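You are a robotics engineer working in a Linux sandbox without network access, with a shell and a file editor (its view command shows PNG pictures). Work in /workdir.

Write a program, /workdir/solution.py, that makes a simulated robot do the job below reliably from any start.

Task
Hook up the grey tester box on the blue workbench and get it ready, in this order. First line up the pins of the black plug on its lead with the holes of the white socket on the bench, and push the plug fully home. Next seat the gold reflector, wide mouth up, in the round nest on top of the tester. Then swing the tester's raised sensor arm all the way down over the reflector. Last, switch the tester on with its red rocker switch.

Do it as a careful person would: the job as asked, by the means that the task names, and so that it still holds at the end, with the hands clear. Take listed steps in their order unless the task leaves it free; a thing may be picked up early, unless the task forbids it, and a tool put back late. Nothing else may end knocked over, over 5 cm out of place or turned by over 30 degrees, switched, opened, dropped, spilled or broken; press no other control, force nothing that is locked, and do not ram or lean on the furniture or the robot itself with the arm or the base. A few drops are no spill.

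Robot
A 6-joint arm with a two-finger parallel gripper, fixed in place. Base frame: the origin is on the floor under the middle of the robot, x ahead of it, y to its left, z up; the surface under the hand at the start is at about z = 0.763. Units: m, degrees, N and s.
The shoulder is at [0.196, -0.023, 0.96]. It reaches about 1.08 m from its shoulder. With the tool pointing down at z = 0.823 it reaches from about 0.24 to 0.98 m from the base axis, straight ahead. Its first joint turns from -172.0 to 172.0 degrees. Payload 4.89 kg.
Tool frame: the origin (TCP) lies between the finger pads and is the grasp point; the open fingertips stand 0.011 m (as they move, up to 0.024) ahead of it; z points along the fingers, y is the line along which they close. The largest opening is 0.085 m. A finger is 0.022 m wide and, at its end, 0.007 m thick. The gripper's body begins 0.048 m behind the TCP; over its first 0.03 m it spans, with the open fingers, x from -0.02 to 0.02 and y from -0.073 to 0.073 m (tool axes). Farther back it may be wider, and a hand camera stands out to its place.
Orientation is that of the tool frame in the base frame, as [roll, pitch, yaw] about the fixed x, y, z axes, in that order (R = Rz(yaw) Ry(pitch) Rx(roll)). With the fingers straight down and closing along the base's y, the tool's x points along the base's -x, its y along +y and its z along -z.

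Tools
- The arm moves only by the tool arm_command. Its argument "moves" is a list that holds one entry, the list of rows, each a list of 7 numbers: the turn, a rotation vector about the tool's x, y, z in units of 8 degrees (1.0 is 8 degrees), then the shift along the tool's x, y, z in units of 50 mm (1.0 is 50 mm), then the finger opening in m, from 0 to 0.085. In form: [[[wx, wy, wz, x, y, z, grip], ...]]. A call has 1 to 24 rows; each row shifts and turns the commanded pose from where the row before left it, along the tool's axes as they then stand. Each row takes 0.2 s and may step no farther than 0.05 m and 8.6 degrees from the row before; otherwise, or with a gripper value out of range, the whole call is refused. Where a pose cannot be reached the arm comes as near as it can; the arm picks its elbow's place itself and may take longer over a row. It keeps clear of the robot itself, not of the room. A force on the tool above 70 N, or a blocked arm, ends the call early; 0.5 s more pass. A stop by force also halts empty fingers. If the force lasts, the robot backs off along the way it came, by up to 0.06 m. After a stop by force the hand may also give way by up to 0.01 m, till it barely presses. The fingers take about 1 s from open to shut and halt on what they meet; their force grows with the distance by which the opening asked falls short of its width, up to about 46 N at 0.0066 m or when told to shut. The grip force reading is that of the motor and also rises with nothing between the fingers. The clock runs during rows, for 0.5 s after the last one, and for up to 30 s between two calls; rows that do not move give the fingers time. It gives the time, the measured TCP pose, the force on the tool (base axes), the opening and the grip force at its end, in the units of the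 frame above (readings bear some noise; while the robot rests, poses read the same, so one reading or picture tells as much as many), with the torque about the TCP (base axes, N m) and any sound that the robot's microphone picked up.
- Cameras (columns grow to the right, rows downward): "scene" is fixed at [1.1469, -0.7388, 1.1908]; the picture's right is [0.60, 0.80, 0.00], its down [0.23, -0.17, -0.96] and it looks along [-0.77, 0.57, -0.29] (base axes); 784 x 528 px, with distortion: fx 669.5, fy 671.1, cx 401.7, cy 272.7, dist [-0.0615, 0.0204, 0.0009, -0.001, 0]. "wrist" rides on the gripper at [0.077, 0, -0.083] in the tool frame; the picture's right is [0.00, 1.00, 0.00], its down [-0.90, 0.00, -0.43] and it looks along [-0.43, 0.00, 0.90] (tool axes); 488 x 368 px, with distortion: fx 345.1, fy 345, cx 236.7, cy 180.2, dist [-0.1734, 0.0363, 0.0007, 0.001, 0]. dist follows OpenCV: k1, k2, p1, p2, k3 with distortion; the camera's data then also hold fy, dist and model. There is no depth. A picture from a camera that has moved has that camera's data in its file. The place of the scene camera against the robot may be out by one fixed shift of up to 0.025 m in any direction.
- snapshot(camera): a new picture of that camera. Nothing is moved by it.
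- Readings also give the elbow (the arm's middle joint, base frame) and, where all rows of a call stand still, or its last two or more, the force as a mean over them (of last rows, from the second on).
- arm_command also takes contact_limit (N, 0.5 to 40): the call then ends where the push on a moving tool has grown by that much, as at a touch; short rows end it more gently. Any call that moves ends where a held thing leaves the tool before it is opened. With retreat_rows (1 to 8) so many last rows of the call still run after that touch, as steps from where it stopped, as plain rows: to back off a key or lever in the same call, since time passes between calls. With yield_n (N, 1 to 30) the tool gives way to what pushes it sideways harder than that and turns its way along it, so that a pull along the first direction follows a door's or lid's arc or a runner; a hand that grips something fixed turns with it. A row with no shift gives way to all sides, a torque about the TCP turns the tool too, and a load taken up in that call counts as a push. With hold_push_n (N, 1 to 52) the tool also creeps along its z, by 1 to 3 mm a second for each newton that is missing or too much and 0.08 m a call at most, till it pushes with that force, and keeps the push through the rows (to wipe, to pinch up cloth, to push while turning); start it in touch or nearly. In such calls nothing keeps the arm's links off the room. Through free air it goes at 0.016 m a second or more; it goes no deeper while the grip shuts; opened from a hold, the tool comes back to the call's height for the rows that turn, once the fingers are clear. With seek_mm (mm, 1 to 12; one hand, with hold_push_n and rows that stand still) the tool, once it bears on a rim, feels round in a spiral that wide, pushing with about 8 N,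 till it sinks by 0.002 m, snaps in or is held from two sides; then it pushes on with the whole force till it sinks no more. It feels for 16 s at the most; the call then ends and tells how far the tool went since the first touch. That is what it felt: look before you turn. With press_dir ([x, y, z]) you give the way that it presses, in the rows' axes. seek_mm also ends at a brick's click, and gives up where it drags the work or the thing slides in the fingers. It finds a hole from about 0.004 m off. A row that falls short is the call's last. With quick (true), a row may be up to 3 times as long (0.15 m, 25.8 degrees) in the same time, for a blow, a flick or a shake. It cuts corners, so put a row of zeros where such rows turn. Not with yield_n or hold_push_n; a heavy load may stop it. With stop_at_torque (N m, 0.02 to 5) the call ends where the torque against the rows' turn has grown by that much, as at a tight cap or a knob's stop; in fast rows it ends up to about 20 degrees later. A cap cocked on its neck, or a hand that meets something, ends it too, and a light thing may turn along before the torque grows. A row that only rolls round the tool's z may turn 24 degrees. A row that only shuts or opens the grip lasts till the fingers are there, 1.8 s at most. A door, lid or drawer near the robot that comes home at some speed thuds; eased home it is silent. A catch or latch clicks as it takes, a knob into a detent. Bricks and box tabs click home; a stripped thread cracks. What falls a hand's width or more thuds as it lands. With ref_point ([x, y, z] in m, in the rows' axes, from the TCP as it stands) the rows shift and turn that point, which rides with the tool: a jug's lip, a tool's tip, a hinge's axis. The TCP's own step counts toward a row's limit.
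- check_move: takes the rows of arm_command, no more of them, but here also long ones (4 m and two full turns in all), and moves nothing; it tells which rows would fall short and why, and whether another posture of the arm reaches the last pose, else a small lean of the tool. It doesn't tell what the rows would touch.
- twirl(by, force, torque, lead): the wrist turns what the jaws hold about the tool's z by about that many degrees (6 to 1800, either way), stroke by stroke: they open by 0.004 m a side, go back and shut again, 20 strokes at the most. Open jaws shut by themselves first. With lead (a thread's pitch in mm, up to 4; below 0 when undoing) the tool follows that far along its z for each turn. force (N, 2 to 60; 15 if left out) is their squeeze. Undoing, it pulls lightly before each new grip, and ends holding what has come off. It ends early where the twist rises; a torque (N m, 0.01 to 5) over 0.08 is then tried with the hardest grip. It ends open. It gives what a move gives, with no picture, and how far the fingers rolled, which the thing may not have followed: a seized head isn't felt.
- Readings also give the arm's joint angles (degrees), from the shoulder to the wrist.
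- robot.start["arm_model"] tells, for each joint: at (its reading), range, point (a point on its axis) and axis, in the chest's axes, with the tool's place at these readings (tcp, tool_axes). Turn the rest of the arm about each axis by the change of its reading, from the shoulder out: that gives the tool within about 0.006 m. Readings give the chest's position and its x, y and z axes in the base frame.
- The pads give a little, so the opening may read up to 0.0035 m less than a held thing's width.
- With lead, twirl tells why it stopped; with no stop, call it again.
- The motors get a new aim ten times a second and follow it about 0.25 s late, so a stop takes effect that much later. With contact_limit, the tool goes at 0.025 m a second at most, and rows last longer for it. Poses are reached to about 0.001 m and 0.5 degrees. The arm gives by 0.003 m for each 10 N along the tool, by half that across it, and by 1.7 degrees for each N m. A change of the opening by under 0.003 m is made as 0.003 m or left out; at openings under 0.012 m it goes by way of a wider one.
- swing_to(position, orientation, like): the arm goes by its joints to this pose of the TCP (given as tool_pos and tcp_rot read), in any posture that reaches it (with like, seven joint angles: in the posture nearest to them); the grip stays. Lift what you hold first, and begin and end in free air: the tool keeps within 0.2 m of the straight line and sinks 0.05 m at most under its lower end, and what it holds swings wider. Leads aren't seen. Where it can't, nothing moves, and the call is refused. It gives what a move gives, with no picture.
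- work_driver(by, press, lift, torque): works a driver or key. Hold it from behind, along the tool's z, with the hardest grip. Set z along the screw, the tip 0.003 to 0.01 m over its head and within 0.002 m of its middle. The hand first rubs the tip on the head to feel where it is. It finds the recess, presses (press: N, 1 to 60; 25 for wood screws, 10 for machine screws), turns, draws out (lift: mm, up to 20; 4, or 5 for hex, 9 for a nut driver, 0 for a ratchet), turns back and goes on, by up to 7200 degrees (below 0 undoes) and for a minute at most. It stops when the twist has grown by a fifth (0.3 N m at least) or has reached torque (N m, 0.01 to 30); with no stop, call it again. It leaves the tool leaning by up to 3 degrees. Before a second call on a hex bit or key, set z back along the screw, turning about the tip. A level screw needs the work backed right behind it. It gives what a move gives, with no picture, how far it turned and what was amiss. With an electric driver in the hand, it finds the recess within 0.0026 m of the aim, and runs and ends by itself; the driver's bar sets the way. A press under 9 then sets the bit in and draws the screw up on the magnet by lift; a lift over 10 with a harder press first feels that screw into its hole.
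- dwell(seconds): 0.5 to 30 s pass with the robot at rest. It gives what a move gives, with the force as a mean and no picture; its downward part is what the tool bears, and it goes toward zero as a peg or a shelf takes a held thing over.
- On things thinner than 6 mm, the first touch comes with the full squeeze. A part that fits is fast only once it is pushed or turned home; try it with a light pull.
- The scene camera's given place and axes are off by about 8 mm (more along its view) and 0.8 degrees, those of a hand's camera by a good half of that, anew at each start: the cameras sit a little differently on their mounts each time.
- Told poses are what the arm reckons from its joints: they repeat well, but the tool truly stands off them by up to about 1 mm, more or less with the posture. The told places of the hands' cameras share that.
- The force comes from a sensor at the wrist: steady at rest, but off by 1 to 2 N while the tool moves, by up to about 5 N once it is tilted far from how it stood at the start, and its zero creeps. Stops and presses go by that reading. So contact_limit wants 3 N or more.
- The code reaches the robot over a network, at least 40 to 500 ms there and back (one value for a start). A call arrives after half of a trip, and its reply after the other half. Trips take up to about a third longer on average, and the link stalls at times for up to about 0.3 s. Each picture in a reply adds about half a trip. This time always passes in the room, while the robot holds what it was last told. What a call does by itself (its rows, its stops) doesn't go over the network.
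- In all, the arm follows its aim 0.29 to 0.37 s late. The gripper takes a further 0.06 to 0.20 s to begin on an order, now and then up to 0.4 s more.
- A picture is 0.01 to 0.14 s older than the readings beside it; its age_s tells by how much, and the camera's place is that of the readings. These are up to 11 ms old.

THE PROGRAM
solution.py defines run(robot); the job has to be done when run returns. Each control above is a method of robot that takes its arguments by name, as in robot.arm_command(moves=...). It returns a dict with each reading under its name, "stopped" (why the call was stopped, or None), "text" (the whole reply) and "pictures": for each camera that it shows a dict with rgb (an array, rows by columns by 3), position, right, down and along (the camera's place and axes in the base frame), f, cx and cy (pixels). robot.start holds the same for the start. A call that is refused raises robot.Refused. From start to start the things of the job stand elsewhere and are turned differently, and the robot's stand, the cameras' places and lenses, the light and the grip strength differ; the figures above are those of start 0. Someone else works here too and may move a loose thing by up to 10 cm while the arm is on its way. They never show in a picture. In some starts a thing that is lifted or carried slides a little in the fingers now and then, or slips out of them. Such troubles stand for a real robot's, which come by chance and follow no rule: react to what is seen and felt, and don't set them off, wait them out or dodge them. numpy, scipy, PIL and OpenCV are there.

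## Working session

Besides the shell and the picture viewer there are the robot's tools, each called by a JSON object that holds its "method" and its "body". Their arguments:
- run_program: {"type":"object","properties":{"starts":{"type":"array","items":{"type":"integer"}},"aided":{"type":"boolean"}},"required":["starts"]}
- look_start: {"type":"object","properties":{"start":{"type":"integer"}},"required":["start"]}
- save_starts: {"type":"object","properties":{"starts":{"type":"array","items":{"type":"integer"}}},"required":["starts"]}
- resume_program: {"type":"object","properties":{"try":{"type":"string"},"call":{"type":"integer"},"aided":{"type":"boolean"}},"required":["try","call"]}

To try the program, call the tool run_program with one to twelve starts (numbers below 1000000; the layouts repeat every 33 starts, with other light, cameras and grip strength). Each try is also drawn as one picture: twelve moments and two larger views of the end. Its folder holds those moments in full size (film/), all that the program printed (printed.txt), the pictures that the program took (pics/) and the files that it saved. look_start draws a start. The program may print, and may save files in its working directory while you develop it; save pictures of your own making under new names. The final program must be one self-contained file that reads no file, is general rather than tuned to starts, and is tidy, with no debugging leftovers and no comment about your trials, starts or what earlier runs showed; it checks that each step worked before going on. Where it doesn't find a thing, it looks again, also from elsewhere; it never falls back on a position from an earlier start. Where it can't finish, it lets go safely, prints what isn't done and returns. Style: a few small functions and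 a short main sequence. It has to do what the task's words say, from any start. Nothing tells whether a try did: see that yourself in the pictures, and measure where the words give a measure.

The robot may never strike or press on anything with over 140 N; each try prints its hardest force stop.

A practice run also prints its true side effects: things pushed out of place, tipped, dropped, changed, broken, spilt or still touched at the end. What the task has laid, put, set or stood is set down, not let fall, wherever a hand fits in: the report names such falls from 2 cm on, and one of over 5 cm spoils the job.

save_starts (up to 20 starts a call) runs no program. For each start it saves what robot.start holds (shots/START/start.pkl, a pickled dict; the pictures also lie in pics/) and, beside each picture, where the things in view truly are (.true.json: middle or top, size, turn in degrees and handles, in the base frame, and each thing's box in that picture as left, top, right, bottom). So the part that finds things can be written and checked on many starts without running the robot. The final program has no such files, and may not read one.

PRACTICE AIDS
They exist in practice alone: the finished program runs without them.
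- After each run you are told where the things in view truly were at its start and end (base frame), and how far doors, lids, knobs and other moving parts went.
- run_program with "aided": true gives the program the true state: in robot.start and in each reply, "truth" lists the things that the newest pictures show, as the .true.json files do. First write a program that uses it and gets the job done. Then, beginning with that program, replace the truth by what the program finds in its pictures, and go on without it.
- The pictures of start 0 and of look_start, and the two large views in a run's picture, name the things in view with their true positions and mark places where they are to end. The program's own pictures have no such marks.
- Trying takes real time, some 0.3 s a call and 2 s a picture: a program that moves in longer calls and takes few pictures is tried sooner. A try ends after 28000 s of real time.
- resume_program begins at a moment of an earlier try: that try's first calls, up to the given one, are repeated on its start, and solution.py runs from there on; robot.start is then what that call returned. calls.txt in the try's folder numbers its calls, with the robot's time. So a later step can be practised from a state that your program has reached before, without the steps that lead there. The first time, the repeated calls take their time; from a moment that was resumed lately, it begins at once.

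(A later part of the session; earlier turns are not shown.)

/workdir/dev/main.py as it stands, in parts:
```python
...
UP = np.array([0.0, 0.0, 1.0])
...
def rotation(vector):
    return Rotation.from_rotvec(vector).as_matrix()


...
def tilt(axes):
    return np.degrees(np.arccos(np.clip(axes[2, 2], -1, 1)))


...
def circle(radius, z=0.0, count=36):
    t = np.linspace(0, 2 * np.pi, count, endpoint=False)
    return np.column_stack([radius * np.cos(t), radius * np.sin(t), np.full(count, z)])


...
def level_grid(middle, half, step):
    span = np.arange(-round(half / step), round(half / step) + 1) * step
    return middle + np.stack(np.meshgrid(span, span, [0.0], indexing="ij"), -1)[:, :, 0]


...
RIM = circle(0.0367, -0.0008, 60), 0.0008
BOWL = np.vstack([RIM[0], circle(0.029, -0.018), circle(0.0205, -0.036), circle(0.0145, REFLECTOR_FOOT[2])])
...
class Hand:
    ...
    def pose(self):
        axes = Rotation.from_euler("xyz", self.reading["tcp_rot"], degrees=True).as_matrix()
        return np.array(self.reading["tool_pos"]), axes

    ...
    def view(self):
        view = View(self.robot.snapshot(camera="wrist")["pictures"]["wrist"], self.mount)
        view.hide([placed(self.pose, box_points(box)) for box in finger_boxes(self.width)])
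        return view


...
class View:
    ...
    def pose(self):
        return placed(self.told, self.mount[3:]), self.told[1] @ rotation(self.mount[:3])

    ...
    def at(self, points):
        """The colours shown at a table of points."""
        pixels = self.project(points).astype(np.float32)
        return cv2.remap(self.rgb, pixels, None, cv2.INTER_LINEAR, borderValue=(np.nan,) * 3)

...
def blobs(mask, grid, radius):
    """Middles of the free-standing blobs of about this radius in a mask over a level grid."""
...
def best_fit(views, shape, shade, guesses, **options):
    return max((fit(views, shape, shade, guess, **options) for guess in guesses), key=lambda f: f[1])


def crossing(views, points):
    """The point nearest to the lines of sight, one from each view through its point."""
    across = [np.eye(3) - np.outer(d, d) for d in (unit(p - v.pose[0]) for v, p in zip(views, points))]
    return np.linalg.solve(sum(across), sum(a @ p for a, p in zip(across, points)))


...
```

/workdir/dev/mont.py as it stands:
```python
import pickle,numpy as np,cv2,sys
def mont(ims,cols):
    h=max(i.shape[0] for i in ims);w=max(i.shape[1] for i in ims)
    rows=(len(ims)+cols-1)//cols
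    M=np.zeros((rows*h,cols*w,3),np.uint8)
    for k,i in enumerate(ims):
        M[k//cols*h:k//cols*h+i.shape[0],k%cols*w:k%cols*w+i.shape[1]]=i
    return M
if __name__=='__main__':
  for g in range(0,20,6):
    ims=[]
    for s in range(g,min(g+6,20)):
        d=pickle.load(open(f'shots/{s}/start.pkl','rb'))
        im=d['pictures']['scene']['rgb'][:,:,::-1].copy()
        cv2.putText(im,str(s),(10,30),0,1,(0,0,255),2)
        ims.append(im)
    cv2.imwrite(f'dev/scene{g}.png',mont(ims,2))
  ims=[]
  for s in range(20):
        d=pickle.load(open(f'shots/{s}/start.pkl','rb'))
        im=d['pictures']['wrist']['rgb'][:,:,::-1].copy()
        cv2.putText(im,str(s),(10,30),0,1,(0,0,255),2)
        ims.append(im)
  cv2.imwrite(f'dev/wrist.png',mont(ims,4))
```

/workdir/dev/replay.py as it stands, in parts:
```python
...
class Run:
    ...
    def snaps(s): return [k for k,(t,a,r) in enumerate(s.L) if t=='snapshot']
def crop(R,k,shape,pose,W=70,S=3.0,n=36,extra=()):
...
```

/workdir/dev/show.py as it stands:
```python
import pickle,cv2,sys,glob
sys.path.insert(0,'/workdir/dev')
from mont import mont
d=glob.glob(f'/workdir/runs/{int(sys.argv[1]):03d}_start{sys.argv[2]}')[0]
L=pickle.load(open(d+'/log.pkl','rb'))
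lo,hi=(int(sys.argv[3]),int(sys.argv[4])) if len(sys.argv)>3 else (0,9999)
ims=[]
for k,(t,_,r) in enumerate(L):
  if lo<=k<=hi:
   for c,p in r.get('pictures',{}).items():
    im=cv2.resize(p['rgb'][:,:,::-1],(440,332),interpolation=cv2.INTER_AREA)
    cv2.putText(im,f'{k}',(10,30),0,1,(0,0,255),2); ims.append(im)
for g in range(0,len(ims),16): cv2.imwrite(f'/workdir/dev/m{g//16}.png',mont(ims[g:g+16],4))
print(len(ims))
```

{"method": "run_program", "body": {"starts": [43,45,46,48,49,50]}}

```text
start 43: the program ran to its end; ended at 245 s after 129 calls; force stops 0; side effects: none; picture: runs/015_start43/film.png
truly, at the start (base frame, m): tester plug middle [0.582, -0.322, 0.793], turned -170.0 degrees; socket middle [0.807, -0.212, 0.8], turned 42.0 degrees; gold reflector middle [0.253, -0.525, 0.792], turned 138.0 degrees; tester nest top [0.515, -0.553, 0.814], turned 42.0 degrees; sensor arm middle [0.486, -0.416, 0.921], turned to 120.0 degrees (shut 0.0, open 120.0); power switch middle [0.611, -0.547, 0.819], turned to -12.0 degrees (shut -12.0, open 12.0); tester lead middle [0.576, -0.349, 0.779]
truly, at the end (base frame, m): tester plug middle [0.807, -0.212, 0.816], turned 42.0 degrees; socket middle [0.807, -0.212, 0.8], turned 42.0 degrees; gold reflector middle [0.514, -0.553, 0.837], turned 13.0 degrees; tester nest top [0.515, -0.553, 0.814], turned 42.0 degrees; sensor arm middle [0.52, -0.532, 0.921], turned to -0.0 degrees (shut 0.0, open 120.0); power switch middle [0.612, -0.548, 0.819], turned to 12.0 degrees (shut -12.0, open 12.0); test button middle [0.642, -0.52, 0.818], slid to -0.0 (shut 0.0, open 0.003); ink pad middle [0.706, -0.631, 0.777], turned 42.0 degrees; tester lead middle [0.677, -0.306, 0.789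]; count button middle [0.828, -0.518, 0.808], slid to -0.0 (shut 0.0, open 0.003); frosted lens middle [0.398, -0.658, 0.774], turned 42.0 degrees; reset button middle [0.855, -0.494, 0.808], slid to -0.0 (shut 0.0, open 0.003); rubber stamp middle [0.827, -0.617, 0.808], turned 42.0 degrees; black lens tray middle [0.37, -0.623, 0.778], turned 39.0 degrees; frosted lens middle [0.342, -0.589, 0.774], turned 42.0 degrees; bagged clear lens middle [0.491, -0.841, 0.783], turned 127.0 degrees
truly, parts that move: sensor arm turns from 0 (shut) to 120 (open) degrees: 120 at the start, -0 to 120 on the way, -0 at the end; power switch turns from -12 (shut) to 12 (open) degrees: -12 at the start, -12 to 12 on the way, 12 at the end; test button slides from 0 (shut) to 3 (open) mm: -0 at the start, -0 to -0 on the way, -0 at the end; count button slides from 0 (shut) to 3 (open) mm: -0 at the start, -0 to -0 on the way, -0 at the end; reset button slides from 0 (shut) to 3 (open) mm: -0 at the start, -0 to -0 on the way, -0 at the end; bench scale tare button slides from 0 (shut) to 2 (open) mm: -0 at the start, -0 to -0 on the way, -0 at the end

start 45: the program ran to its end; ended at 236 s after 125 calls; force stops 0; side effects: none; picture: runs/015_start45/film.png
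truly, at the start (base frame, m): tester plug middle [0.646, -0.307, 0.785], turned 95.0 degrees; socket middle [0.826, -0.207, 0.791], turned 43.0 degrees; gold reflector middle [0.305, -0.278, 0.784], turned -47.0 degrees; tester nest top [0.541, -0.554, 0.805], turned 43.0 degrees; sensor arm middle [0.509, -0.419, 0.913], turned to 120.0 degrees (shut 0.0, open 120.0); power switch middle [0.637, -0.547, 0.811], turned to -12.0 degrees (shut -12.0, open 12.0)
truly, at the end (base frame, m): tester plug middle [0.826, -0.207, 0.808], turned 43.0 degrees; socket middle [0.826, -0.207, 0.791], turned 43.0 degrees; gold reflector middle [0.541, -0.555, 0.829], turned 67.0 degrees; tester nest top [0.541, -0.554, 0.805], turned 43.0 degrees; sensor arm middle [0.546, -0.533, 0.913], turned to -0.0 degrees (shut 0.0, open 120.0); power switch middle [0.638, -0.548, 0.811], turned to 12.0 degrees (shut -12.0, open 12.0); test button middle [0.668, -0.519, 0.809], slid to -0.0 (shut 0.0, open 0.003); ink pad middle [0.733, -0.629, 0.768], turned 43.0 degrees; tester lead middle [0.698, -0.303, 0.78]; count button middle [0.853, -0.512, 0.799], slid to -0.0 (shut 0.0, open 0.003); frosted lens middle [0.426, -0.662, 0.765], turned 43.0 degrees; rubber stamp middle [0.854, -0.611, 0.799], turned 43.0 degrees; black lens tray middle [0.396, -0.628, 0.769], turned 40.0 degrees; frosted lens middle [0.369, -0.595, 0.765], turned 43.0 degrees; reflector middle [0.278, -0.692, 0.788], turned -145.0 degrees; bench scale middle [0.983, -0.375, 0.769], turned 39.0 degrees
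truly, parts that move: sensor arm turns from 0 (shut) to 120 (open) degrees: 120 at the start, -0 to 120 on the way, -0 at the end; power switch turns from -12 (shut) to 12 (open) degrees: -12 at the start, -12 to 12 on the way, 12 at the end; test button slides from 0 (shut) to 3 (open) mm: -0 at the start, -0 to -0 on the way, -0 at the end; count button slides from 0 (shut) to 3 (open) mm: -0 at the start, -0 to -0 on the way, -0 at the end; reset button slides from 0 (shut) to 3 (open) mm: -0 at the start, -0 to -0 on the way, -0 at the end; bench scale tare button slides from 0 (shut) to 2 (open) mm: -0 at the start, -0 to -0 on the way, -0 at the end

start 46: the program ran to its end; ended at 243 s after 128 calls; force stops 0; side effects: none; picture: runs/015_start46/film.png
truly, at the start (base frame, m): tester plug middle [0.765, -0.247, 0.786], turned -21.0 degrees; socket middle [0.87, -0.071, 0.793], turned 51.0 degrees; gold reflector middle [0.3, -0.26, 0.785], turned 117.0 degrees; tester nest top [0.636, -0.454, 0.807], turned 51.0 degrees; sensor arm middle [0.585, -0.323, 0.915], turned to 120.0 degrees (shut 0.0, open 120.0); power switch middle [0.729, -0.433, 0.812], turned to -12.0 degrees (shut -12.0, open 12.0); reflector middle [0.393, -0.626, 0.789], turned -137.0 degrees; frosted lens middle [0.471, -0.517, 0.767], turned 51.0 degrees; reflector middle [0.338, -0.699, 0.789], turned -113.0 degrees; black lens tray middle [0.503, -0.546, 0.771], turned 48.0 degrees; reflector middle [0.459, -0.684, 0.789], turned -174.0 degrees; grey work tray middle [0.375, -0.725, 0.777], turned 53.0 degrees; reflector middle [0.285, -0.767, 0.789], turned 114.0 degrees; frosted lens middle [0.536, -0.576, 0.767], turned 51.0 degrees; reflector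 middle [0.41, -0.749, 0.789], turned 80.0 degrees
truly, at the end (base frame, m): tester plug middle [0.87, -0.071, 0.81], turned 51.0 degrees; socket middle [0.87, -0.071, 0.793], turned 51.0 degrees; gold reflector middle [0.636, -0.454, 0.83], turned -62.0 degrees; tester nest top [0.636, -0.454, 0.807], turned 51.0 degrees; sensor arm middle [0.637, -0.432, 0.915], turned to -0.0 degrees (shut 0.0, open 120.0); power switch middle [0.73, -0.434, 0.812], turned to 12.0 degrees (shut -12.0, open 12.0); test button middle [0.756, -0.401, 0.811], slid to -0.0 (shut 0.0, open 0.003); ink pad middle [0.836, -0.501, 0.77], turned 51.0 degrees; tester lead middle [0.751, -0.18, 0.788]; count button middle [0.939, -0.37, 0.801], slid to -0.0 (shut 0.0, open 0.003); frosted lens middle [0.536, -0.576, 0.767], turned 51.0 degrees; reset button middle [0.962, -0.342, 0.801], slid to -0.0 (shut 0.0, open 0.003); rubber stamp middle [0.953, -0.468, 0.801], turned 51.0 degrees; black lens tray middle [0.503, -0.546, 0.771], turned 48.0 degrees; frosted lens middle [0.471, -0.517, 0.767], turned 51.0 degrees; bagged clear lens middle [0.657, -0.742, 0.776], turned 136.0 degrees
truly, parts that move: sensor arm turns from 0 (shut) to 120 (open) degrees: 120 at the start, -0 to 120 on the way, -0 at the end; power switch turns from -12 (shut) to 12 (open) degrees: -12 at the start, -12 to 12 on the way, 12 at the end; test button slides from 0 (shut) to 3 (open) mm: -0 at the start, -0 to -0 on the way, -0 at the end; count button slides from 0 (shut) to 3 (open) mm: -0 at the start, -0 to -0 on the way, -0 at the end; reset button slides from 0 (shut) to 3 (open) mm: -0 at the start, -0 to -0 on the way, -0 at the end; bench scale tare button slides from 0 (shut) to 2 (open) mm: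 -0 at the start, -0 to -0 on the way, -0 at the end

start 48: the program ran to its end; ended at 284 s after 159 calls; force stops 0; side effects: none; picture: runs/015_start48/film.png
truly, at the start (base frame, m): tester plug middle [0.785, -0.266, 0.775], turned 56.0 degrees; socket middle [0.826, -0.111, 0.782], turned 50.0 degrees; gold reflector middle [0.249, -0.29, 0.774], turned -116.0 degrees; tester nest top [0.583, -0.489, 0.796], turned 50.0 degrees; sensor arm middle [0.535, -0.357, 0.903], turned to 120.0 degrees (shut 0.0, open 120.0); power switch middle [0.677, -0.47, 0.801], turned to -12.0 degrees (shut -12.0, open 12.0); tester lead middle [0.688, -0.273, 0.763]
truly, at the end (base frame, m): tester plug middle [0.826, -0.111, 0.798], turned 50.0 degrees; socket middle [0.826, -0.111, 0.782], turned 50.0 degrees; gold reflector middle [0.583, -0.489, 0.819], turned -25.0 degrees; tester nest top [0.583, -0.489, 0.796], turned 50.0 degrees; sensor arm middle [0.585, -0.467, 0.903], turned to -0.0 degrees (shut 0.0, open 120.0); power switch middle [0.678, -0.471, 0.801], turned to 11.1 degrees (shut -12.0, open 12.0); test button middle [0.704, -0.438, 0.8], slid to -0.0 (shut 0.0, open 0.003); ink pad middle [0.782, -0.54, 0.759], turned 50.0 degrees; tester lead middle [0.707, -0.222, 0.77]; count button middle [0.888, -0.411, 0.79], slid to -0.0 (shut 0.0, open 0.003); frosted lens middle [0.481, -0.608, 0.756], turned 50.0 degrees; reset button middle [0.911, -0.383, 0.79], slid to -0.0 (shut 0.0, open 0.003); rubber stamp middle [0.9, -0.509, 0.789], turned 50.0 degrees; black lens tray middle [0.448, -0.578, 0.759], turned 47.0 degrees; frosted lens middle [0.417, -0.548, 0.756], turned 50.0 degrees; bagged clear lens middle [0.598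, -0.777, 0.765], turned 135.0 degrees
truly, parts that move: sensor arm turns from 0 (shut) to 120 (open) degrees: 120 at the start, -0 to 120 on the way, -0 at the end; power switch turns from -12 (shut) to 12 (open) degrees: -12 at the start, -12 to 11.1 on the way, 11.1 at the end; test button slides from 0 (shut) to 3 (open) mm: -0 at the start, -0 to -0 on the way, -0 at the end; count button slides from 0 (shut) to 3 (open) mm: -0 at the start, -0 to -0 on the way, -0 at the end; reset button slides from 0 (shut) to 3 (open) mm: -0 at the start, -0 to -0 on the way, -0 at the end; bench scale tare button slides from 0 (shut) to 2 (open) mm: -0 at the start, -0 to -0 on the way, -0 at the end

start 49: the program ran to its end; ended at 370 s after 204 calls; force stops 0; side effects: none; picture: runs/015_start49/film.png
truly, at the start (base frame, m): tester plug middle [0.717, -0.121, 0.791], turned -82.0 degrees; socket middle [0.868, -0.015, 0.797], turned 51.0 degrees; gold reflector middle [0.419, -0.12, 0.79], turned 130.0 degrees; tester nest top [0.634, -0.398, 0.811], turned 51.0 degrees; sensor arm middle [0.583, -0.268, 0.919], turned to 120.0 degrees (shut 0.0, open 120.0); power switch middle [0.727, -0.377, 0.817], turned to -12.0 degrees (shut -12.0, open 12.0); frosted lens middle [0.47, -0.462, 0.772], turned 51.0 degrees
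truly, at the end (base frame, m): tester plug middle [0.868, -0.014, 0.814], turned 51.0 degrees; socket middle [0.868, -0.015, 0.797], turned 51.0 degrees; gold reflector middle [0.348, -0.285, 0.791], turned 132.0 degrees; tester nest top [0.634, -0.398, 0.811], turned 51.0 degrees; sensor arm middle [0.583, -0.268, 0.919], turned to 120.0 degrees (shut 0.0, open 120.0); power switch middle [0.727, -0.377, 0.817], turned to -12.0 degrees (shut -12.0, open 12.0); frosted lens middle [0.47, -0.462, 0.772], turned 51.0 degrees; black lens tray middle [0.502, -0.49, 0.775], turned 48.0 degrees; test button middle [0.754, -0.345, 0.816], slid to -0.0 (shut 0.0, open 0.003); frosted lens middle [0.535, -0.52, 0.772], turned 51.0 degrees; tester lead middle [0.746, -0.125, 0.797]
truly, parts that move: sensor arm turns from 0 (shut) to 120 (open) degrees: 120 at the start, 120 to 120 on the way, 120 at the end; power switch turns from -12 (shut) to 12 (open) degrees: -12 at the start, -12 to -12 on the way, -12 at the end; test button slides from 0 (shut) to 3 (open) mm: -0 at the start, -0 to -0 on the way, -0 at the end; count button slides from 0 (shut) to 3 (open) mm: -0 at the start, -0 to -0 on the way, -0 at the end; reset button slides from 0 (shut) to 3 (open) mm: -0 at the start, -0 to -0 on the way, -0 at the end; bench scale tare button slides from 0 (shut) to 2 (open) mm: -0 at the start, -0 to -0 on the way, -0 at the end; back flap of the packing carton turns from -90 (shut) to 120 (open) degrees: 20 at the start, 20 to 20 on the way, 20 at the end; right flap of the packing carton turns from -90 (shut) to 120 (open) degrees: 50 at the start, 50 to 50 on the way, 50 at the end

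start 50: the program ran to its end; ended at 356 s after 182 calls; force stops 0; side effects: none; picture: runs/015_start50/film.png
truly, at the start (base frame, m): tester plug middle [0.747, -0.173, 0.776], turned 68.0 degrees; socket middle [0.866, -0.066, 0.782], turned 49.0 degrees; gold reflector middle [0.535, -0.18, 0.775], turned 42.0 degrees; tester nest top [0.619, -0.441, 0.796], turned 49.0 degrees; sensor arm middle [0.573, -0.309, 0.904], turned to 120.0 degrees (shut 0.0, open 120.0); power switch middle [0.713, -0.424, 0.802], turned to -12.0 degrees (shut -12.0, open 12.0); reflector middle [0.371, -0.605, 0.779], turned -139.0 degrees; frosted lens middle [0.452, -0.499, 0.757], turned 49.0 degrees; black lens tray middle [0.483, -0.529, 0.76], turned 46.0 degrees
truly, at the end (base frame, m): tester plug middle [0.866, -0.066, 0.799], turned 49.0 degrees; socket middle [0.866, -0.066, 0.782], turned 49.0 degrees; gold reflector middle [0.472, -0.315, 0.776], turned 88.0 degrees; tester nest top [0.619, -0.441, 0.796], turned 49.0 degrees; sensor arm middle [0.573, -0.309, 0.904], turned to 120.0 degrees (shut 0.0, open 120.0); power switch middle [0.713, -0.424, 0.802], turned to -12.0 degrees (shut -12.0, open 12.0); test button middle [0.741, -0.392, 0.801], slid to -0.0 (shut 0.0, open 0.003); tester lead middle [0.747, -0.175, 0.773]; frosted lens middle [0.452, -0.499, 0.757], turned 49.0 degrees; black lens tray middle [0.483, -0.529, 0.76], turned 46.0 degrees; frosted lens middle [0.516, -0.56, 0.757], turned 49.0 degrees
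truly, parts that move: sensor arm turns from 0 (shut) to 120 (open) degrees: 120 at the start, 120 to 120 on the way, 120 at the end; power switch turns from -12 (shut) to 12 (open) degrees: -12 at the start, -12 to -12 on the way, -12 at the end; test button slides from 0 (shut) to 3 (open) mm: -0 at the start, -0 to -0 on the way, -0 at the end; count button slides from 0 (shut) to 3 (open) mm: -0 at the start, -0 to -0 on the way, -0 at the end; reset button slides from 0 (shut) to 3 (open) mm: -0 at the start, -0 to -0 on the way, -0 at the end; bench scale tare button slides from 0 (shut) to 2 (open) mm: -0 at the start, -0 to -0 on the way, -0 at the end; back flap of the packing carton turns from -90 (shut) to 120 (open) degrees: 20 at the start, 20 to 20 on the way, 20 at the end; right flap of the packing carton turns from -90 (shut) to 120 (open) degrees: 70.9 at the start, 70.9 to 70.9 on the way, 70.9 at the end
```

```bash
cd /workdir; for s in 43 45 46 48 49 50; do echo == $s; sed -n '/INJECTED/,$p' runs/015_start$s/dbg.txt | cut -c1-120 | tr -s ' ' | grep -v "knob\|arm angle\|display"; done; cd dev; python show.py 15 49 80 125
```

```text
== 43
 71 #71 INJECTED: a held thing left the tool at row 7 of 24, width 0.0660
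 82 reflector [ 0.2656 -0.5332 0.8147] 1.0 0.84
 83 choice 0 [np.float64(0.1)] 0 128
 87 recheck [ 0.1 -0.1 2.3] 0.79
 89 width 0.0741
 90 choice 0 [np.float64(1.8)] 1 2
 93 in hand [ 0.4 -1.6 -0.6 1.3] -37569
 94 choice 0 [np.float64(3.5)] 1 2
 96 set [-0.5 -0.4 0.9]
104 off [-0.6 0.4 -0.9] 1.1 0.75
123 switch 8 [ 75.3 -71.4 34.8] 0.4
124 switch 14 [ 75.8 -73.9 31.2] 4.0
== 45
 68 #68 INJECTED: a held thing left the tool at row 21 of 24, width 0.0659
 79 reflector [ 0.4513 -0.4839 0.7967] 58.0 0.7
 80 choice 0 [np.float64(53.9)] 31 -49
 83 recheck [-0.6 2. 0.9] 0.54
 85 width 0.0737
 86 choice 0 [np.float64(1.0)] 35 17
 89 in hand [ 2.7 0.7 -1.2 -3.2] -36746
 90 choice 0 [np.float64(3.0)] 36 5
 92 set [-0. 0.1 0.3]
 94 #94 rm can: row 2 (row 2: joint 3 at its end (1 is at the shoulder); short by 0.005 m and 0.0 degrees)
100 off [-0.6 -0.1 -0.2] 0.8 0.72
119 switch 8 [ 75.5 -71.5 33. ] 2.5
120 switch 14 [ 75.4 -71. 31.9] 3.6
== 46
 66 #66 INJECTED: a held thing left the tool at row 7 of 24, width 0.0660
 77 reflector [ 0.2387 -0.2594 0.7989] 57.7 0.63
 82 choice 4 [np.float64(11.1)] 10 63
 85 recheck [-1. 0.7 1.7] 0.68
 87 width 0.0733
 88 choice 0 [np.float64(2.5)] 48 -73
 91 in hand [ 1.6 -1.5 -2.4 0.2] -30809
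 92 choice 0 [np.float64(3.9)] 51 -88
 94 set [-0.1 0.2 0.7]
103 off [ 0.4 -0.1 -0.8] 1.5 0.68
122 switch 8 [ 75.5 -70.2 33.5] 1.0
123 switch 14 [ 75.5 -71.9 30.8] 3.7
== 48
 91 #91 INJECTED: a held thing left the tool at row 8 of 24, width 0.0664
114 reflector [ 0.3305 -0.4716 0.7883] 59.0 0.69
115 choice 0 [np.float64(10.1)] 24 -2
118 recheck [ 0.5 -0.3 0.9] 0.74
120 width 0.0744
121 choice 0 [np.float64(1.7)] 35 97
124 in hand [-0.9 -0.3 1.8 -0.1] -22366
125 choice 0 [np.float64(2.3)] 37 97
127 set [-1. -0.3 -0.7]
135 off [ 0.1 0.2 -1.1] 0.8 0.67
154 switch 8 [ 73.3 -72.8 31.4] 3.0
== 49
 66 #66 INJECTED: a held thing left the tool at row 11 of 24, width 0.0663
 90 #90 rm can: row 10 (row 10: joint 3 at its end (1 is at the shoulder); short by 0.004 m and 4.0 degrees)
 91 #91 rm can: row 1 (row 1: joint 3 at its end (1 is at the shoulder); short by 0.008 m and 0.0 degrees)
 92 reflector [ 0.974 -0.2941 0.8063] 59.4 0.26
102 #102 rm can: row 9 (row 9: joint 3 at its end (1 is at the shoulder); short by 0.004 m and 4.0 degrees)
103 #103 rm can: row 1 (row 1: joint 3 at its end (1 is at the shoulder); short by 0.008 m and 0.0 degrees)
105 #105 rm can: row 1 (row 1: joint 3 at its end (1 is at the shoulder); short by 0.004 m and 4.0 degrees)
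106 #106 rm can: row 1 (row 1: joint 3 at its end (1 is at the shoulder); short by 0.008 m and 0.0 degrees)
108 #108 rm can: row 1 (row 1: joint 3 at its end (1 is at the shoulder); short by 0.008 m and 4.0 degrees)
109 #109 rm can: row 1 (row 1: joint 3 at its end (1 is at the shoulder); short by 0.008 m and 0.0 degrees)
111 #111 rm can: row 2 (row 2: joint 3 at its end (1 is at the shoulder); short by 0.029 m and 2.0 degrees)
112 #112 rm can: row 1 (row 1: joint 3 at its end (1 is at the shoulder); short by 0.008 m and 0.0 degrees)
129 reflector [1.067 0.3205 0.3919] 100.5 0.31
141 #141 rm can: row 12 (row 12: joint 3 at its end (1 is at the shoulder); short by 0.016 m and 5.0 degrees)
142 #142 rm can: row 1 (row 1: joint 3 at its end (1 is at the shoulder); short by 0.008 m and 0.0 degrees)
146 #146 rm can: row 7 (row 7: joint 3 at its end (1 is at the shoulder); short by 0.008 m and 7.0 degrees)
147 #147 rm can: row 1 (row 1: joint 3 at its end (1 is at the shoulder); short by 0.008 m and 0.0 degrees)
157 reflector [0.5172 0.321 0.9015] 62.9 0.19
177 reflector [0.96 0.3894 0.6496] 78.6 0.23
191 reflector [0.8481 0.4838 0.6228] 89.1 0.21
202 Not done: the gold reflector was not found
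== 50
 68 #68 INJECTED: a held thing left the tool at row 17 of 24, width 0.0660
103 reflector [1.0402 0.3123 0.3519] 108.1 0.4
118 #118 rm can: row 12 (row 12: joint 3 at its end (1 is at the shoulder); short by 0.029 m and 8.0 degrees)
119 #119 rm can: row 1 (row 1: joint 3 at its end (1 is at the shoulder); short by 0.008 m and 0.0 degrees)
123 #123 rm can: row 5 (row 5: joint 3 at its end (1 is at the shoulder); short by 0.008 m and 7.0 degrees)
124 #124 rm can: row 1 (row 1: joint 3 at its end (1 is at the shoulder); short by 0.008 m and 0.0 degrees)
140 reflector [1.0005 0.3322 0.6599] 94.3 0.17
148 reflector [0.5192 0.2892 0.8906] 72.2 0.2
162 reflector [0.9227 0.3851 0.5227] 95.9 0.26
168 reflector [0.8699 0.453 0.548 ] 93.7 0.21
174 reflector [0.9532 0.527 0.5454] 102.9 0.21
180 Not done: the gold reflector was not found
19
```

View /workdir/dev/m0.png

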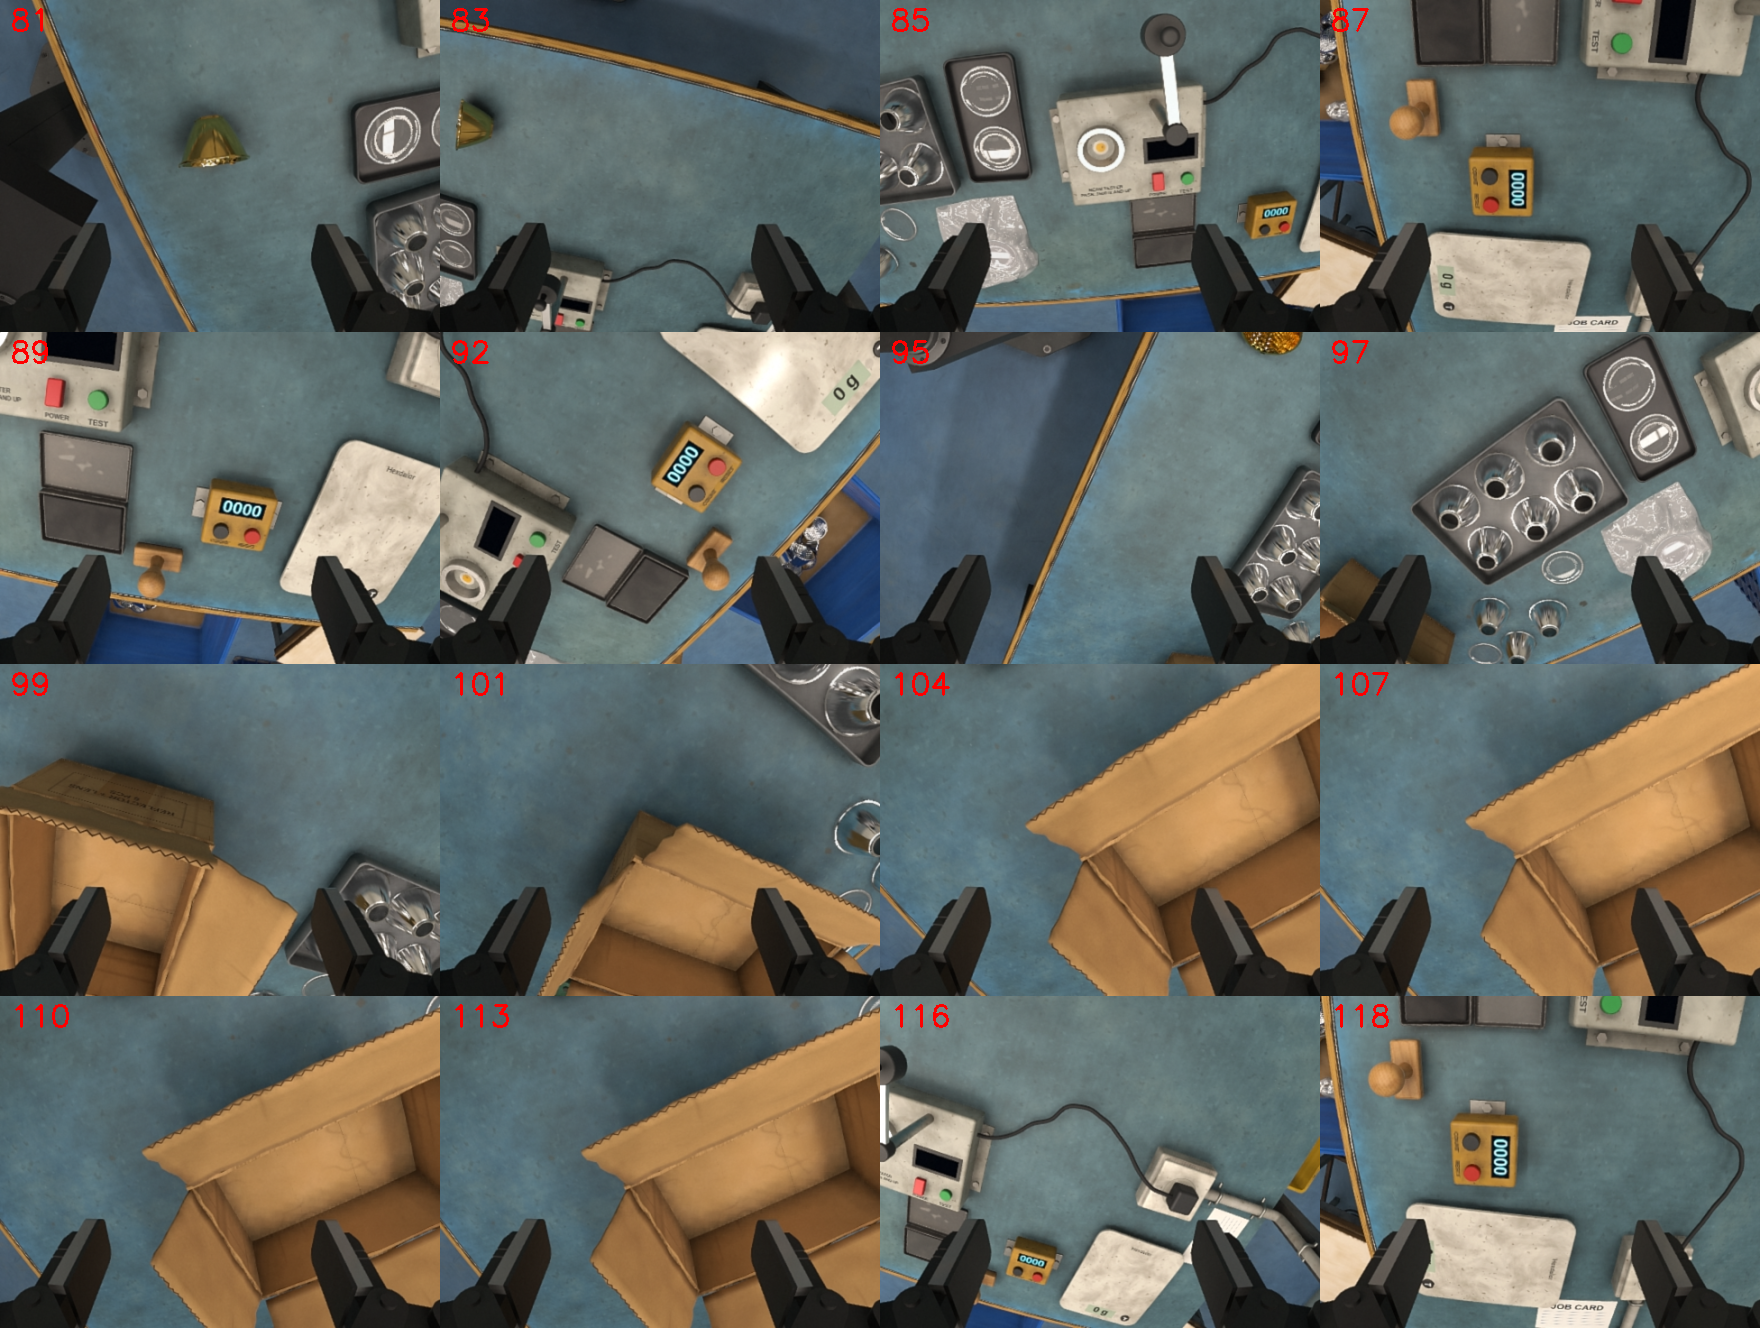

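```bash
cd /workdir; cat runs/015_start48/dbg.txt | tr -s ' ' | cut -c1-120 | head -30
```

```text
 26 found [ 0.5826 -0.4887 0.7972] [ 0.8256 -0.1109 0.7939] 120.0 [-2.51 0.93 -1.81 -2.94 0.6 -7.08] 49.44 49.43
 35 plug [ 0.7854 -0.266 0.7859] 56.2 1.9 0.92 6.37
 36 choice 0 [np.float64(0.9)] 0 -113
 39 recheck [ 0.1 0.2 -0.1] 0.96
 41 width 0.036
 42 #42 stopped in row 6: the held thing left the tool; the commanded pose is now the measured one
 54 plug [ 0.7932 -0.2602 0.7861] 57.2 1.7 0.94 6.39
 55 choice 0 [np.float64(0.9)] 0 -113
 58 recheck [ 0.1 0.1 -0.2] 0.95
 60 width 0.036
 62 in hand [-0. -0. 8.6] [ 0. 0.7 -0.4] 0.93
 64 touch [-0.4 -0. -6.6]
 65 pushed [ -0.4 0.1 -19. ] snap
 72 gap [ 0.2 0. -0.4] 0.92 0.7
 82 reflector [ 0.2487 -0.2897 0.7989] 0.8 0.88
 83 choice 0 [np.float64(0.1)] 0 133
 87 recheck [-0.1 -0.6 1.3] 0.73
 89 width 0.0744
 90 choice 0 [np.float64(1.4)] 0 3
 91 #91 INJECTED: a held thing left the tool at row 8 of 24, width 0.0664
114 reflector [ 0.3305 -0.4716 0.7883] 59.0 0.69
115 choice 0 [np.float64(10.1)] 24 -2
118 recheck [ 0.5 -0.3 0.9] 0.74
120 width 0.0744
121 choice 0 [np.float64(1.7)] 35 97
124 in hand [-0.9 -0.3 1.8 -0.1] -22366
125 choice 0 [np.float64(2.3)] 37 97
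127 set [-1. -0.3 -0.7]
135 off [ 0.1 0.2 -1.1] 0.8 0.67
141 knob 120.3 [-4.3, 1.7, 1.0]
```

```bash
cd /workdir/dev; cat > t18.py <<'E'
from replay import *
import main,time
def yellow(rgb): return np.log(rgb[...,1]/rgb[...,2])
def gb(bench,view,grid,rad=0.033): return blobs(yellow(view.at(grid))>0.3,grid,rad)
B=(BOWL-[0,0,0],0.0008)
def rp(views,middle,shape):
    leans=[np.zeros(3),*circle(1.0,count=12)]
    guesses=[(middle+rotation(lean)@UP*0.016*np.linalg.norm(lean)-UP*z,rotation(lean)) for lean in leans for z in (0.0,0.013)]
    return best_fit(views,shape,not_gold,guesses,reaches=(10,8,6,4,3,3,3))
ims=[]
for run,starts in [(11,[8,17]),(12,[33,36,40]),(13,range(43,49)),(15,[43,45,46,48,49,50])]:
  for st in starts:
    R=Run(run,st); last=None
    for l in open(R.d+'/dbg.txt'):
        if l.split()[1]!='reflector': continue
        k=int(l.split()[0]); x=np.array([float(v) for v in re.findall(r'-?\d+\.\d*',l)])
        if last is not None and np.linalg.norm(x[:3]-last)<0.003: continue
        last=x[:3]
        if run>12 and x[3]<5 and st%2: continue
        sn=[s for s in R.snaps() if s<=k][-3:]; V=[R.view(s) for s in sn]
        R.hand.reading=[r for t,a,r in R.L[:sn[1]] if 'tool_pos' in r][-1]
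        hint=V[1].pose[0]+0.31*V[1].pose[1][:,2]; hint[2]=R.bench.top+0.047
        seen=[gb(R.bench,v,level_grid(hint,0.08,0.001)) for v in V]
        mid=[min(s,key=lambda p:np.linalg.norm(p-hint)) for s in seen if s]
        if len(mid)<2: print(run,st,k,'no blobs',x[4]); continue
        m=crossing([v for v,s in zip(V,seen) if s],mid)
        p,s=rp(V,m,B); q,t=rp(V,m,RIM)
        print(run,st,k,'old %.0f %.2f'%(x[3],x[4]),len(mid),'| bowl',(p[0]-x[:3])*1000,'%.1f %.2f'%(tilt(p[1]),s),'| rim',(q[0]-x[:3])*1000,'%.1f %.2f'%(tilt(q[1]),t),'dang %.1f'%np.degrees(np.arccos(min(1,p[1][:,2]@q[1][:,2]))), 'mid',(m-x[:3])*1000)
        if x[3]>20 and x[4]>0.5: ims+=[crop(R,j,B,p,W=60,S=2.2) for j in sn]
cv2.imwrite('m0.png',mont(ims,6))
for st in (49,50):
    R=Run(15,st)
    for k in [s for s in R.snaps() if s>66][:6]:
        v=R.view(k); t=v.pose[0]+0.42*v.pose[1][:,2]; t[2]=R.bench.top+0.047
        print(st,k,np.round(gb(R.bench,v,level_grid(t,0.33,0.0015)),3).tolist())
E
python t18.py
```

```text
11 8 56 old 1 0.90 3 | bowl [ 0.1 -0.  -0.1] 1.1 0.90 | rim [-0.  -0.1 -0. ] 1.0 0.90 dang 0.3 mid [-0.1  0.1 16.7]
11 8 78 old 2 0.70 3 | bowl [ 0. -0. -0.] 1.7 0.68 | rim [ 0. -0.  0.] 1.8 0.69 dang 0.1 mid [-0.9 -1.3  4.3]
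11 17 62 old 1 0.90 3 | bowl [0. 0. 0.] 1.2 0.90 | rim [-0.   0.   0.2] 1.1 0.90 dang 0.1 mid [ 0.9 -0.2 17. ]
11 17 84 old 3 0.62 3 | bowl [0.  0.  0.1] 2.5 0.62 | rim [0.  0.  0.1] 2.7 0.63 dang 0.2 mid [ 0.1 -5.  -0.8]
12 33 58 old 1 0.87 3 | bowl [-0. -0. -0.] 0.5 0.87 | rim [-0.  0. -0.] 0.5 0.87 dang 0.1 mid [ 0.8 -0.8 18.5]
12 33 80 old 2 0.68 3 | bowl [ 0.  0. -0.] 1.4 0.68 | rim [ 0.  0. -0.] 1.4 0.68 dang 0.0 mid [ 2.  -2.7 -6.5]
12 36 60 old 1 0.92 3 | bowl [ 0.1 -0.1 -0.2] 0.5 0.92 | rim [ 0.1 -0.2 -0.1] 0.3 0.93 dang 0.6 mid [ 0.1 -0.7 16.4]
12 36 82 old 2 0.63 3 | bowl [-0.1  0.1 -0.1] 2.1 0.63 | rim [-0.   0.1 -0.2] 1.9 0.63 dang 0.3 mid [ 1.6 -4.9 -0.8]
12 40 57 old 0 0.83 3 | bowl [ 0. -0. -0.] 0.5 0.83 | rim [ 0.2 -0.2  0.5] 1.1 0.83 dang 1.2 mid [ 1.3 -1.6 16.7]
12 40 79 old 2 0.66 3 | bowl [-0.1  0.1  0. ] 1.7 0.62 | rim [-0.   0.1 -0. ] 1.6 0.67 dang 0.2 mid [ 1.4 -2.8 -8.6]
13 43 95 old 58 0.66 3 | bowl [0.3 0.5 0.5] 58.9 0.74 | rim [-0.   0.  -0.1] 57.6 0.65 dang 1.3 mid [ -6.1  -7.5 -16.7]
13 43 126 old 36 0.57 3 | bowl [-1.6 -0.2 -1.7] 30.6 0.70 | rim [-1.6 -0.2 -1.7] 30.5 0.70 dang 0.1 mid [ -1.5  -6.  -17.3]
13 44 81 old 1 0.92 3 | bowl [-0.  -0.1 -0. ] 0.9 0.92 | rim [-0. -0.  0.] 1.1 0.92 dang 0.2 mid [-0.  -0.6 16.4]
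13 44 99 old 1 0.89 3 | bowl [ 0.  -0.3 -0.2] 0.3 0.89 | rim [-0.  -0.2 -0.3] 0.7 0.89 dang 0.5 mid [ 0.4 -1.3 16.8]
13 45 93 old 58 0.61 3 | bowl [-0.2  0.5  0.9] 59.2 0.66 | rim [-0.   0.1  0.1] 58.0 0.61 dang 1.3 mid [ 2.7 -6.2 -8.5]
13 46 73 old 1 0.87 3 | bowl [-0. -0.  0.] 1.0 0.86 | rim [-0.1 -0.  -0. ] 1.1 0.87 dang 0.2 mid [ 0.4 -0.7 17.5]
13 46 91 old 58 0.76 3 | bowl [-0.4  0.6  0.6] 59.7 0.82 | rim [ 0.  -0.  -0.1] 58.3 0.76 dang 1.5 mid [ 4.4 -6.6 -8.6]
13 48 79 old 1 0.88 3 | bowl [-0.  0. -0.] 0.8 0.88 | rim [-0.  0.  0.] 0.7 0.88 dang 0.1 mid [ 0.7 -1.1 17. ]
13 48 97 old 57 0.73 3 | bowl [-0.1  0.3 -0. ] 58.4 0.83 | rim [-0. -0. -0.] 57.3 0.73 dang 1.1 mid [ 5.4 -5.8 -9.2]
13 48 135 old 34 0.70 3 | bowl [-0.   0.  -0.1] 34.6 0.69 | rim [-0. -0. -0.] 33.5 0.71 dang 1.0 mid [-4.2 -3.2  8.8]
15 45 79 old 58 0.70 3 | bowl [-0.1  0.5  0.4] 58.9 0.80 | rim [ 0.   0.1 -0.1] 58.1 0.70 dang 0.8 mid [ 1.5 -8.2 -8.2]
15 46 57 old 1 0.88 3 | bowl [-0.  0.  0.] 0.7 0.87 | rim [-0.1  0.   0.1] 1.0 0.88 dang 0.3 mid [ 0.7 -0.8 17.6]
15 46 77 old 58 0.63 3 | bowl [-0.6  0.3  0.8] 59.1 0.71 | rim [0. 0. 0.] 57.7 0.63 dang 1.4 mid [  8.7  -4.4 -15.8]
15 48 82 old 1 0.88 3 | bowl [-0.1  0.1 -0.2] 1.8 0.89 | rim [-0.  -0.   0.1] 0.8 0.88 dang 1.1 mid [ 1.  -1.  17.4]
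15 48 114 old 59 0.69 3 | bowl [ 0.3 -0.6  0.5] 59.5 0.80 | rim [-0.   0.   0.1] 58.9 0.69 dang 0.6 mid [-3.6 13.7 -7.7]
15 49 92 old 59 0.26 2 | bowl [-41.6 -40.7  55. ] 58.4 0.20 | rim [-51.5 -42.2  75. ] 55.1 0.21 dang 48.4 mid [-48.2 -39.3  51.6]
15 49 129 old 100 0.31 2 | bowl [30.5  4.4 -3. ] 117.8 0.13 | rim [-29.8  44.  -44.8] 112.7 0.30 dang 35.9 mid [22.  49.7 60.2]
15 49 157 old 63 0.19 2 | bowl [-12.6  10.4  21.4] 62.8 0.17 | rim [ 1.9 -6.1  6.2] 48.5 0.20 dang 109.5 mid [-5.3  3.1 10.6]
15 49 177 old 79 0.23 2 | bowl [-39.8 -55.8  12.6] 90.4 0.16 | rim [-32.7 -38.4  38.8] 30.1 0.14 dang 83.3 mid [ -7.9 -46.7   2.3]
15 49 191 old 89 0.21 2 | bowl [-18.6  13.   -4.5] 41.9 0.13 | rim [-3.3 -1.7 13.8] 88.6 0.21 dang 52.5 mid [-12.4  23.   -8.2]
15 50 59 old 1 0.91 3 | bowl [ 0. -0. -0.] 0.5 0.92 | rim [-0.1 -0.1  0.2] 0.9 0.92 dang 0.6 mid [ 0.9 -0.1 16.2]
15 50 103 old 108 0.40 2 | bowl [-60.  -55.9 255.6] 35.1 0.15 | rim [-51.9 -59.5 184. ] 48.3 0.13 dang 13.8 mid [-56.7 -61.2 255.8]
15 50 140 old 94 0.17 2 | bowl [-26.3 -36.4  -5.4] 39.1 0.12 | rim [-48.7 -39.6  22.5] 42.9 0.11 dang 43.3 mid [-30.4 -28.8   2.5]
15 50 148 old 72 0.20 2 | bowl [19.2  5.2  4.4] 50.2 0.24 | rim [23.6  9.  -8. ] 61.5 0.20 dang 12.5 mid [9.4 9.9 4.6]
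15 50 162 old 96 0.26 2 | bowl [15.7 23.6 17.9] 35.2 0.18 | rim [-8.4 44.7 34.8] 85.9 0.22 dang 115.2 mid [-21.2  19.9  40. ]
15 50 168 old 94 0.21 2 | bowl [-39.5  38.7  20.6] 97.3 0.14 | rim [ 1.  18.1 23.2] 86.7 0.17 dang 151.2 mid [-1.6 31.3 32. ]
15 50 174 old 103 0.21 2 | bowl [ -18.2  -78.8 -106. ] 136.0 0.13 | rim [-39.  -52.7 -85.9] 89.1 0.20 dang 64.3 mid [  26.   -31.6 -145.6]
49 71 [[0.34, -0.283, 0.815]]
49 73 [[0.343, -0.281, 0.815]]
49 75 [[0.336, -0.29, 0.815]]
49 77 [[0.328, -0.301, 0.815]]
49 79 [[0.34, -0.283, 0.815]]
49 81 [[0.353, -0.284, 0.815]]
50 73 [[0.472, -0.308, 0.799]]
50 75 [[0.468, -0.306, 0.799]]
50 77 [[0.462, -0.31, 0.799]]
50 79 [[0.467, -0.318, 0.799]]
50 81 [[0.472, -0.307, 0.799]]
50 83 [[0.49, -0.309, 0.799]]
```

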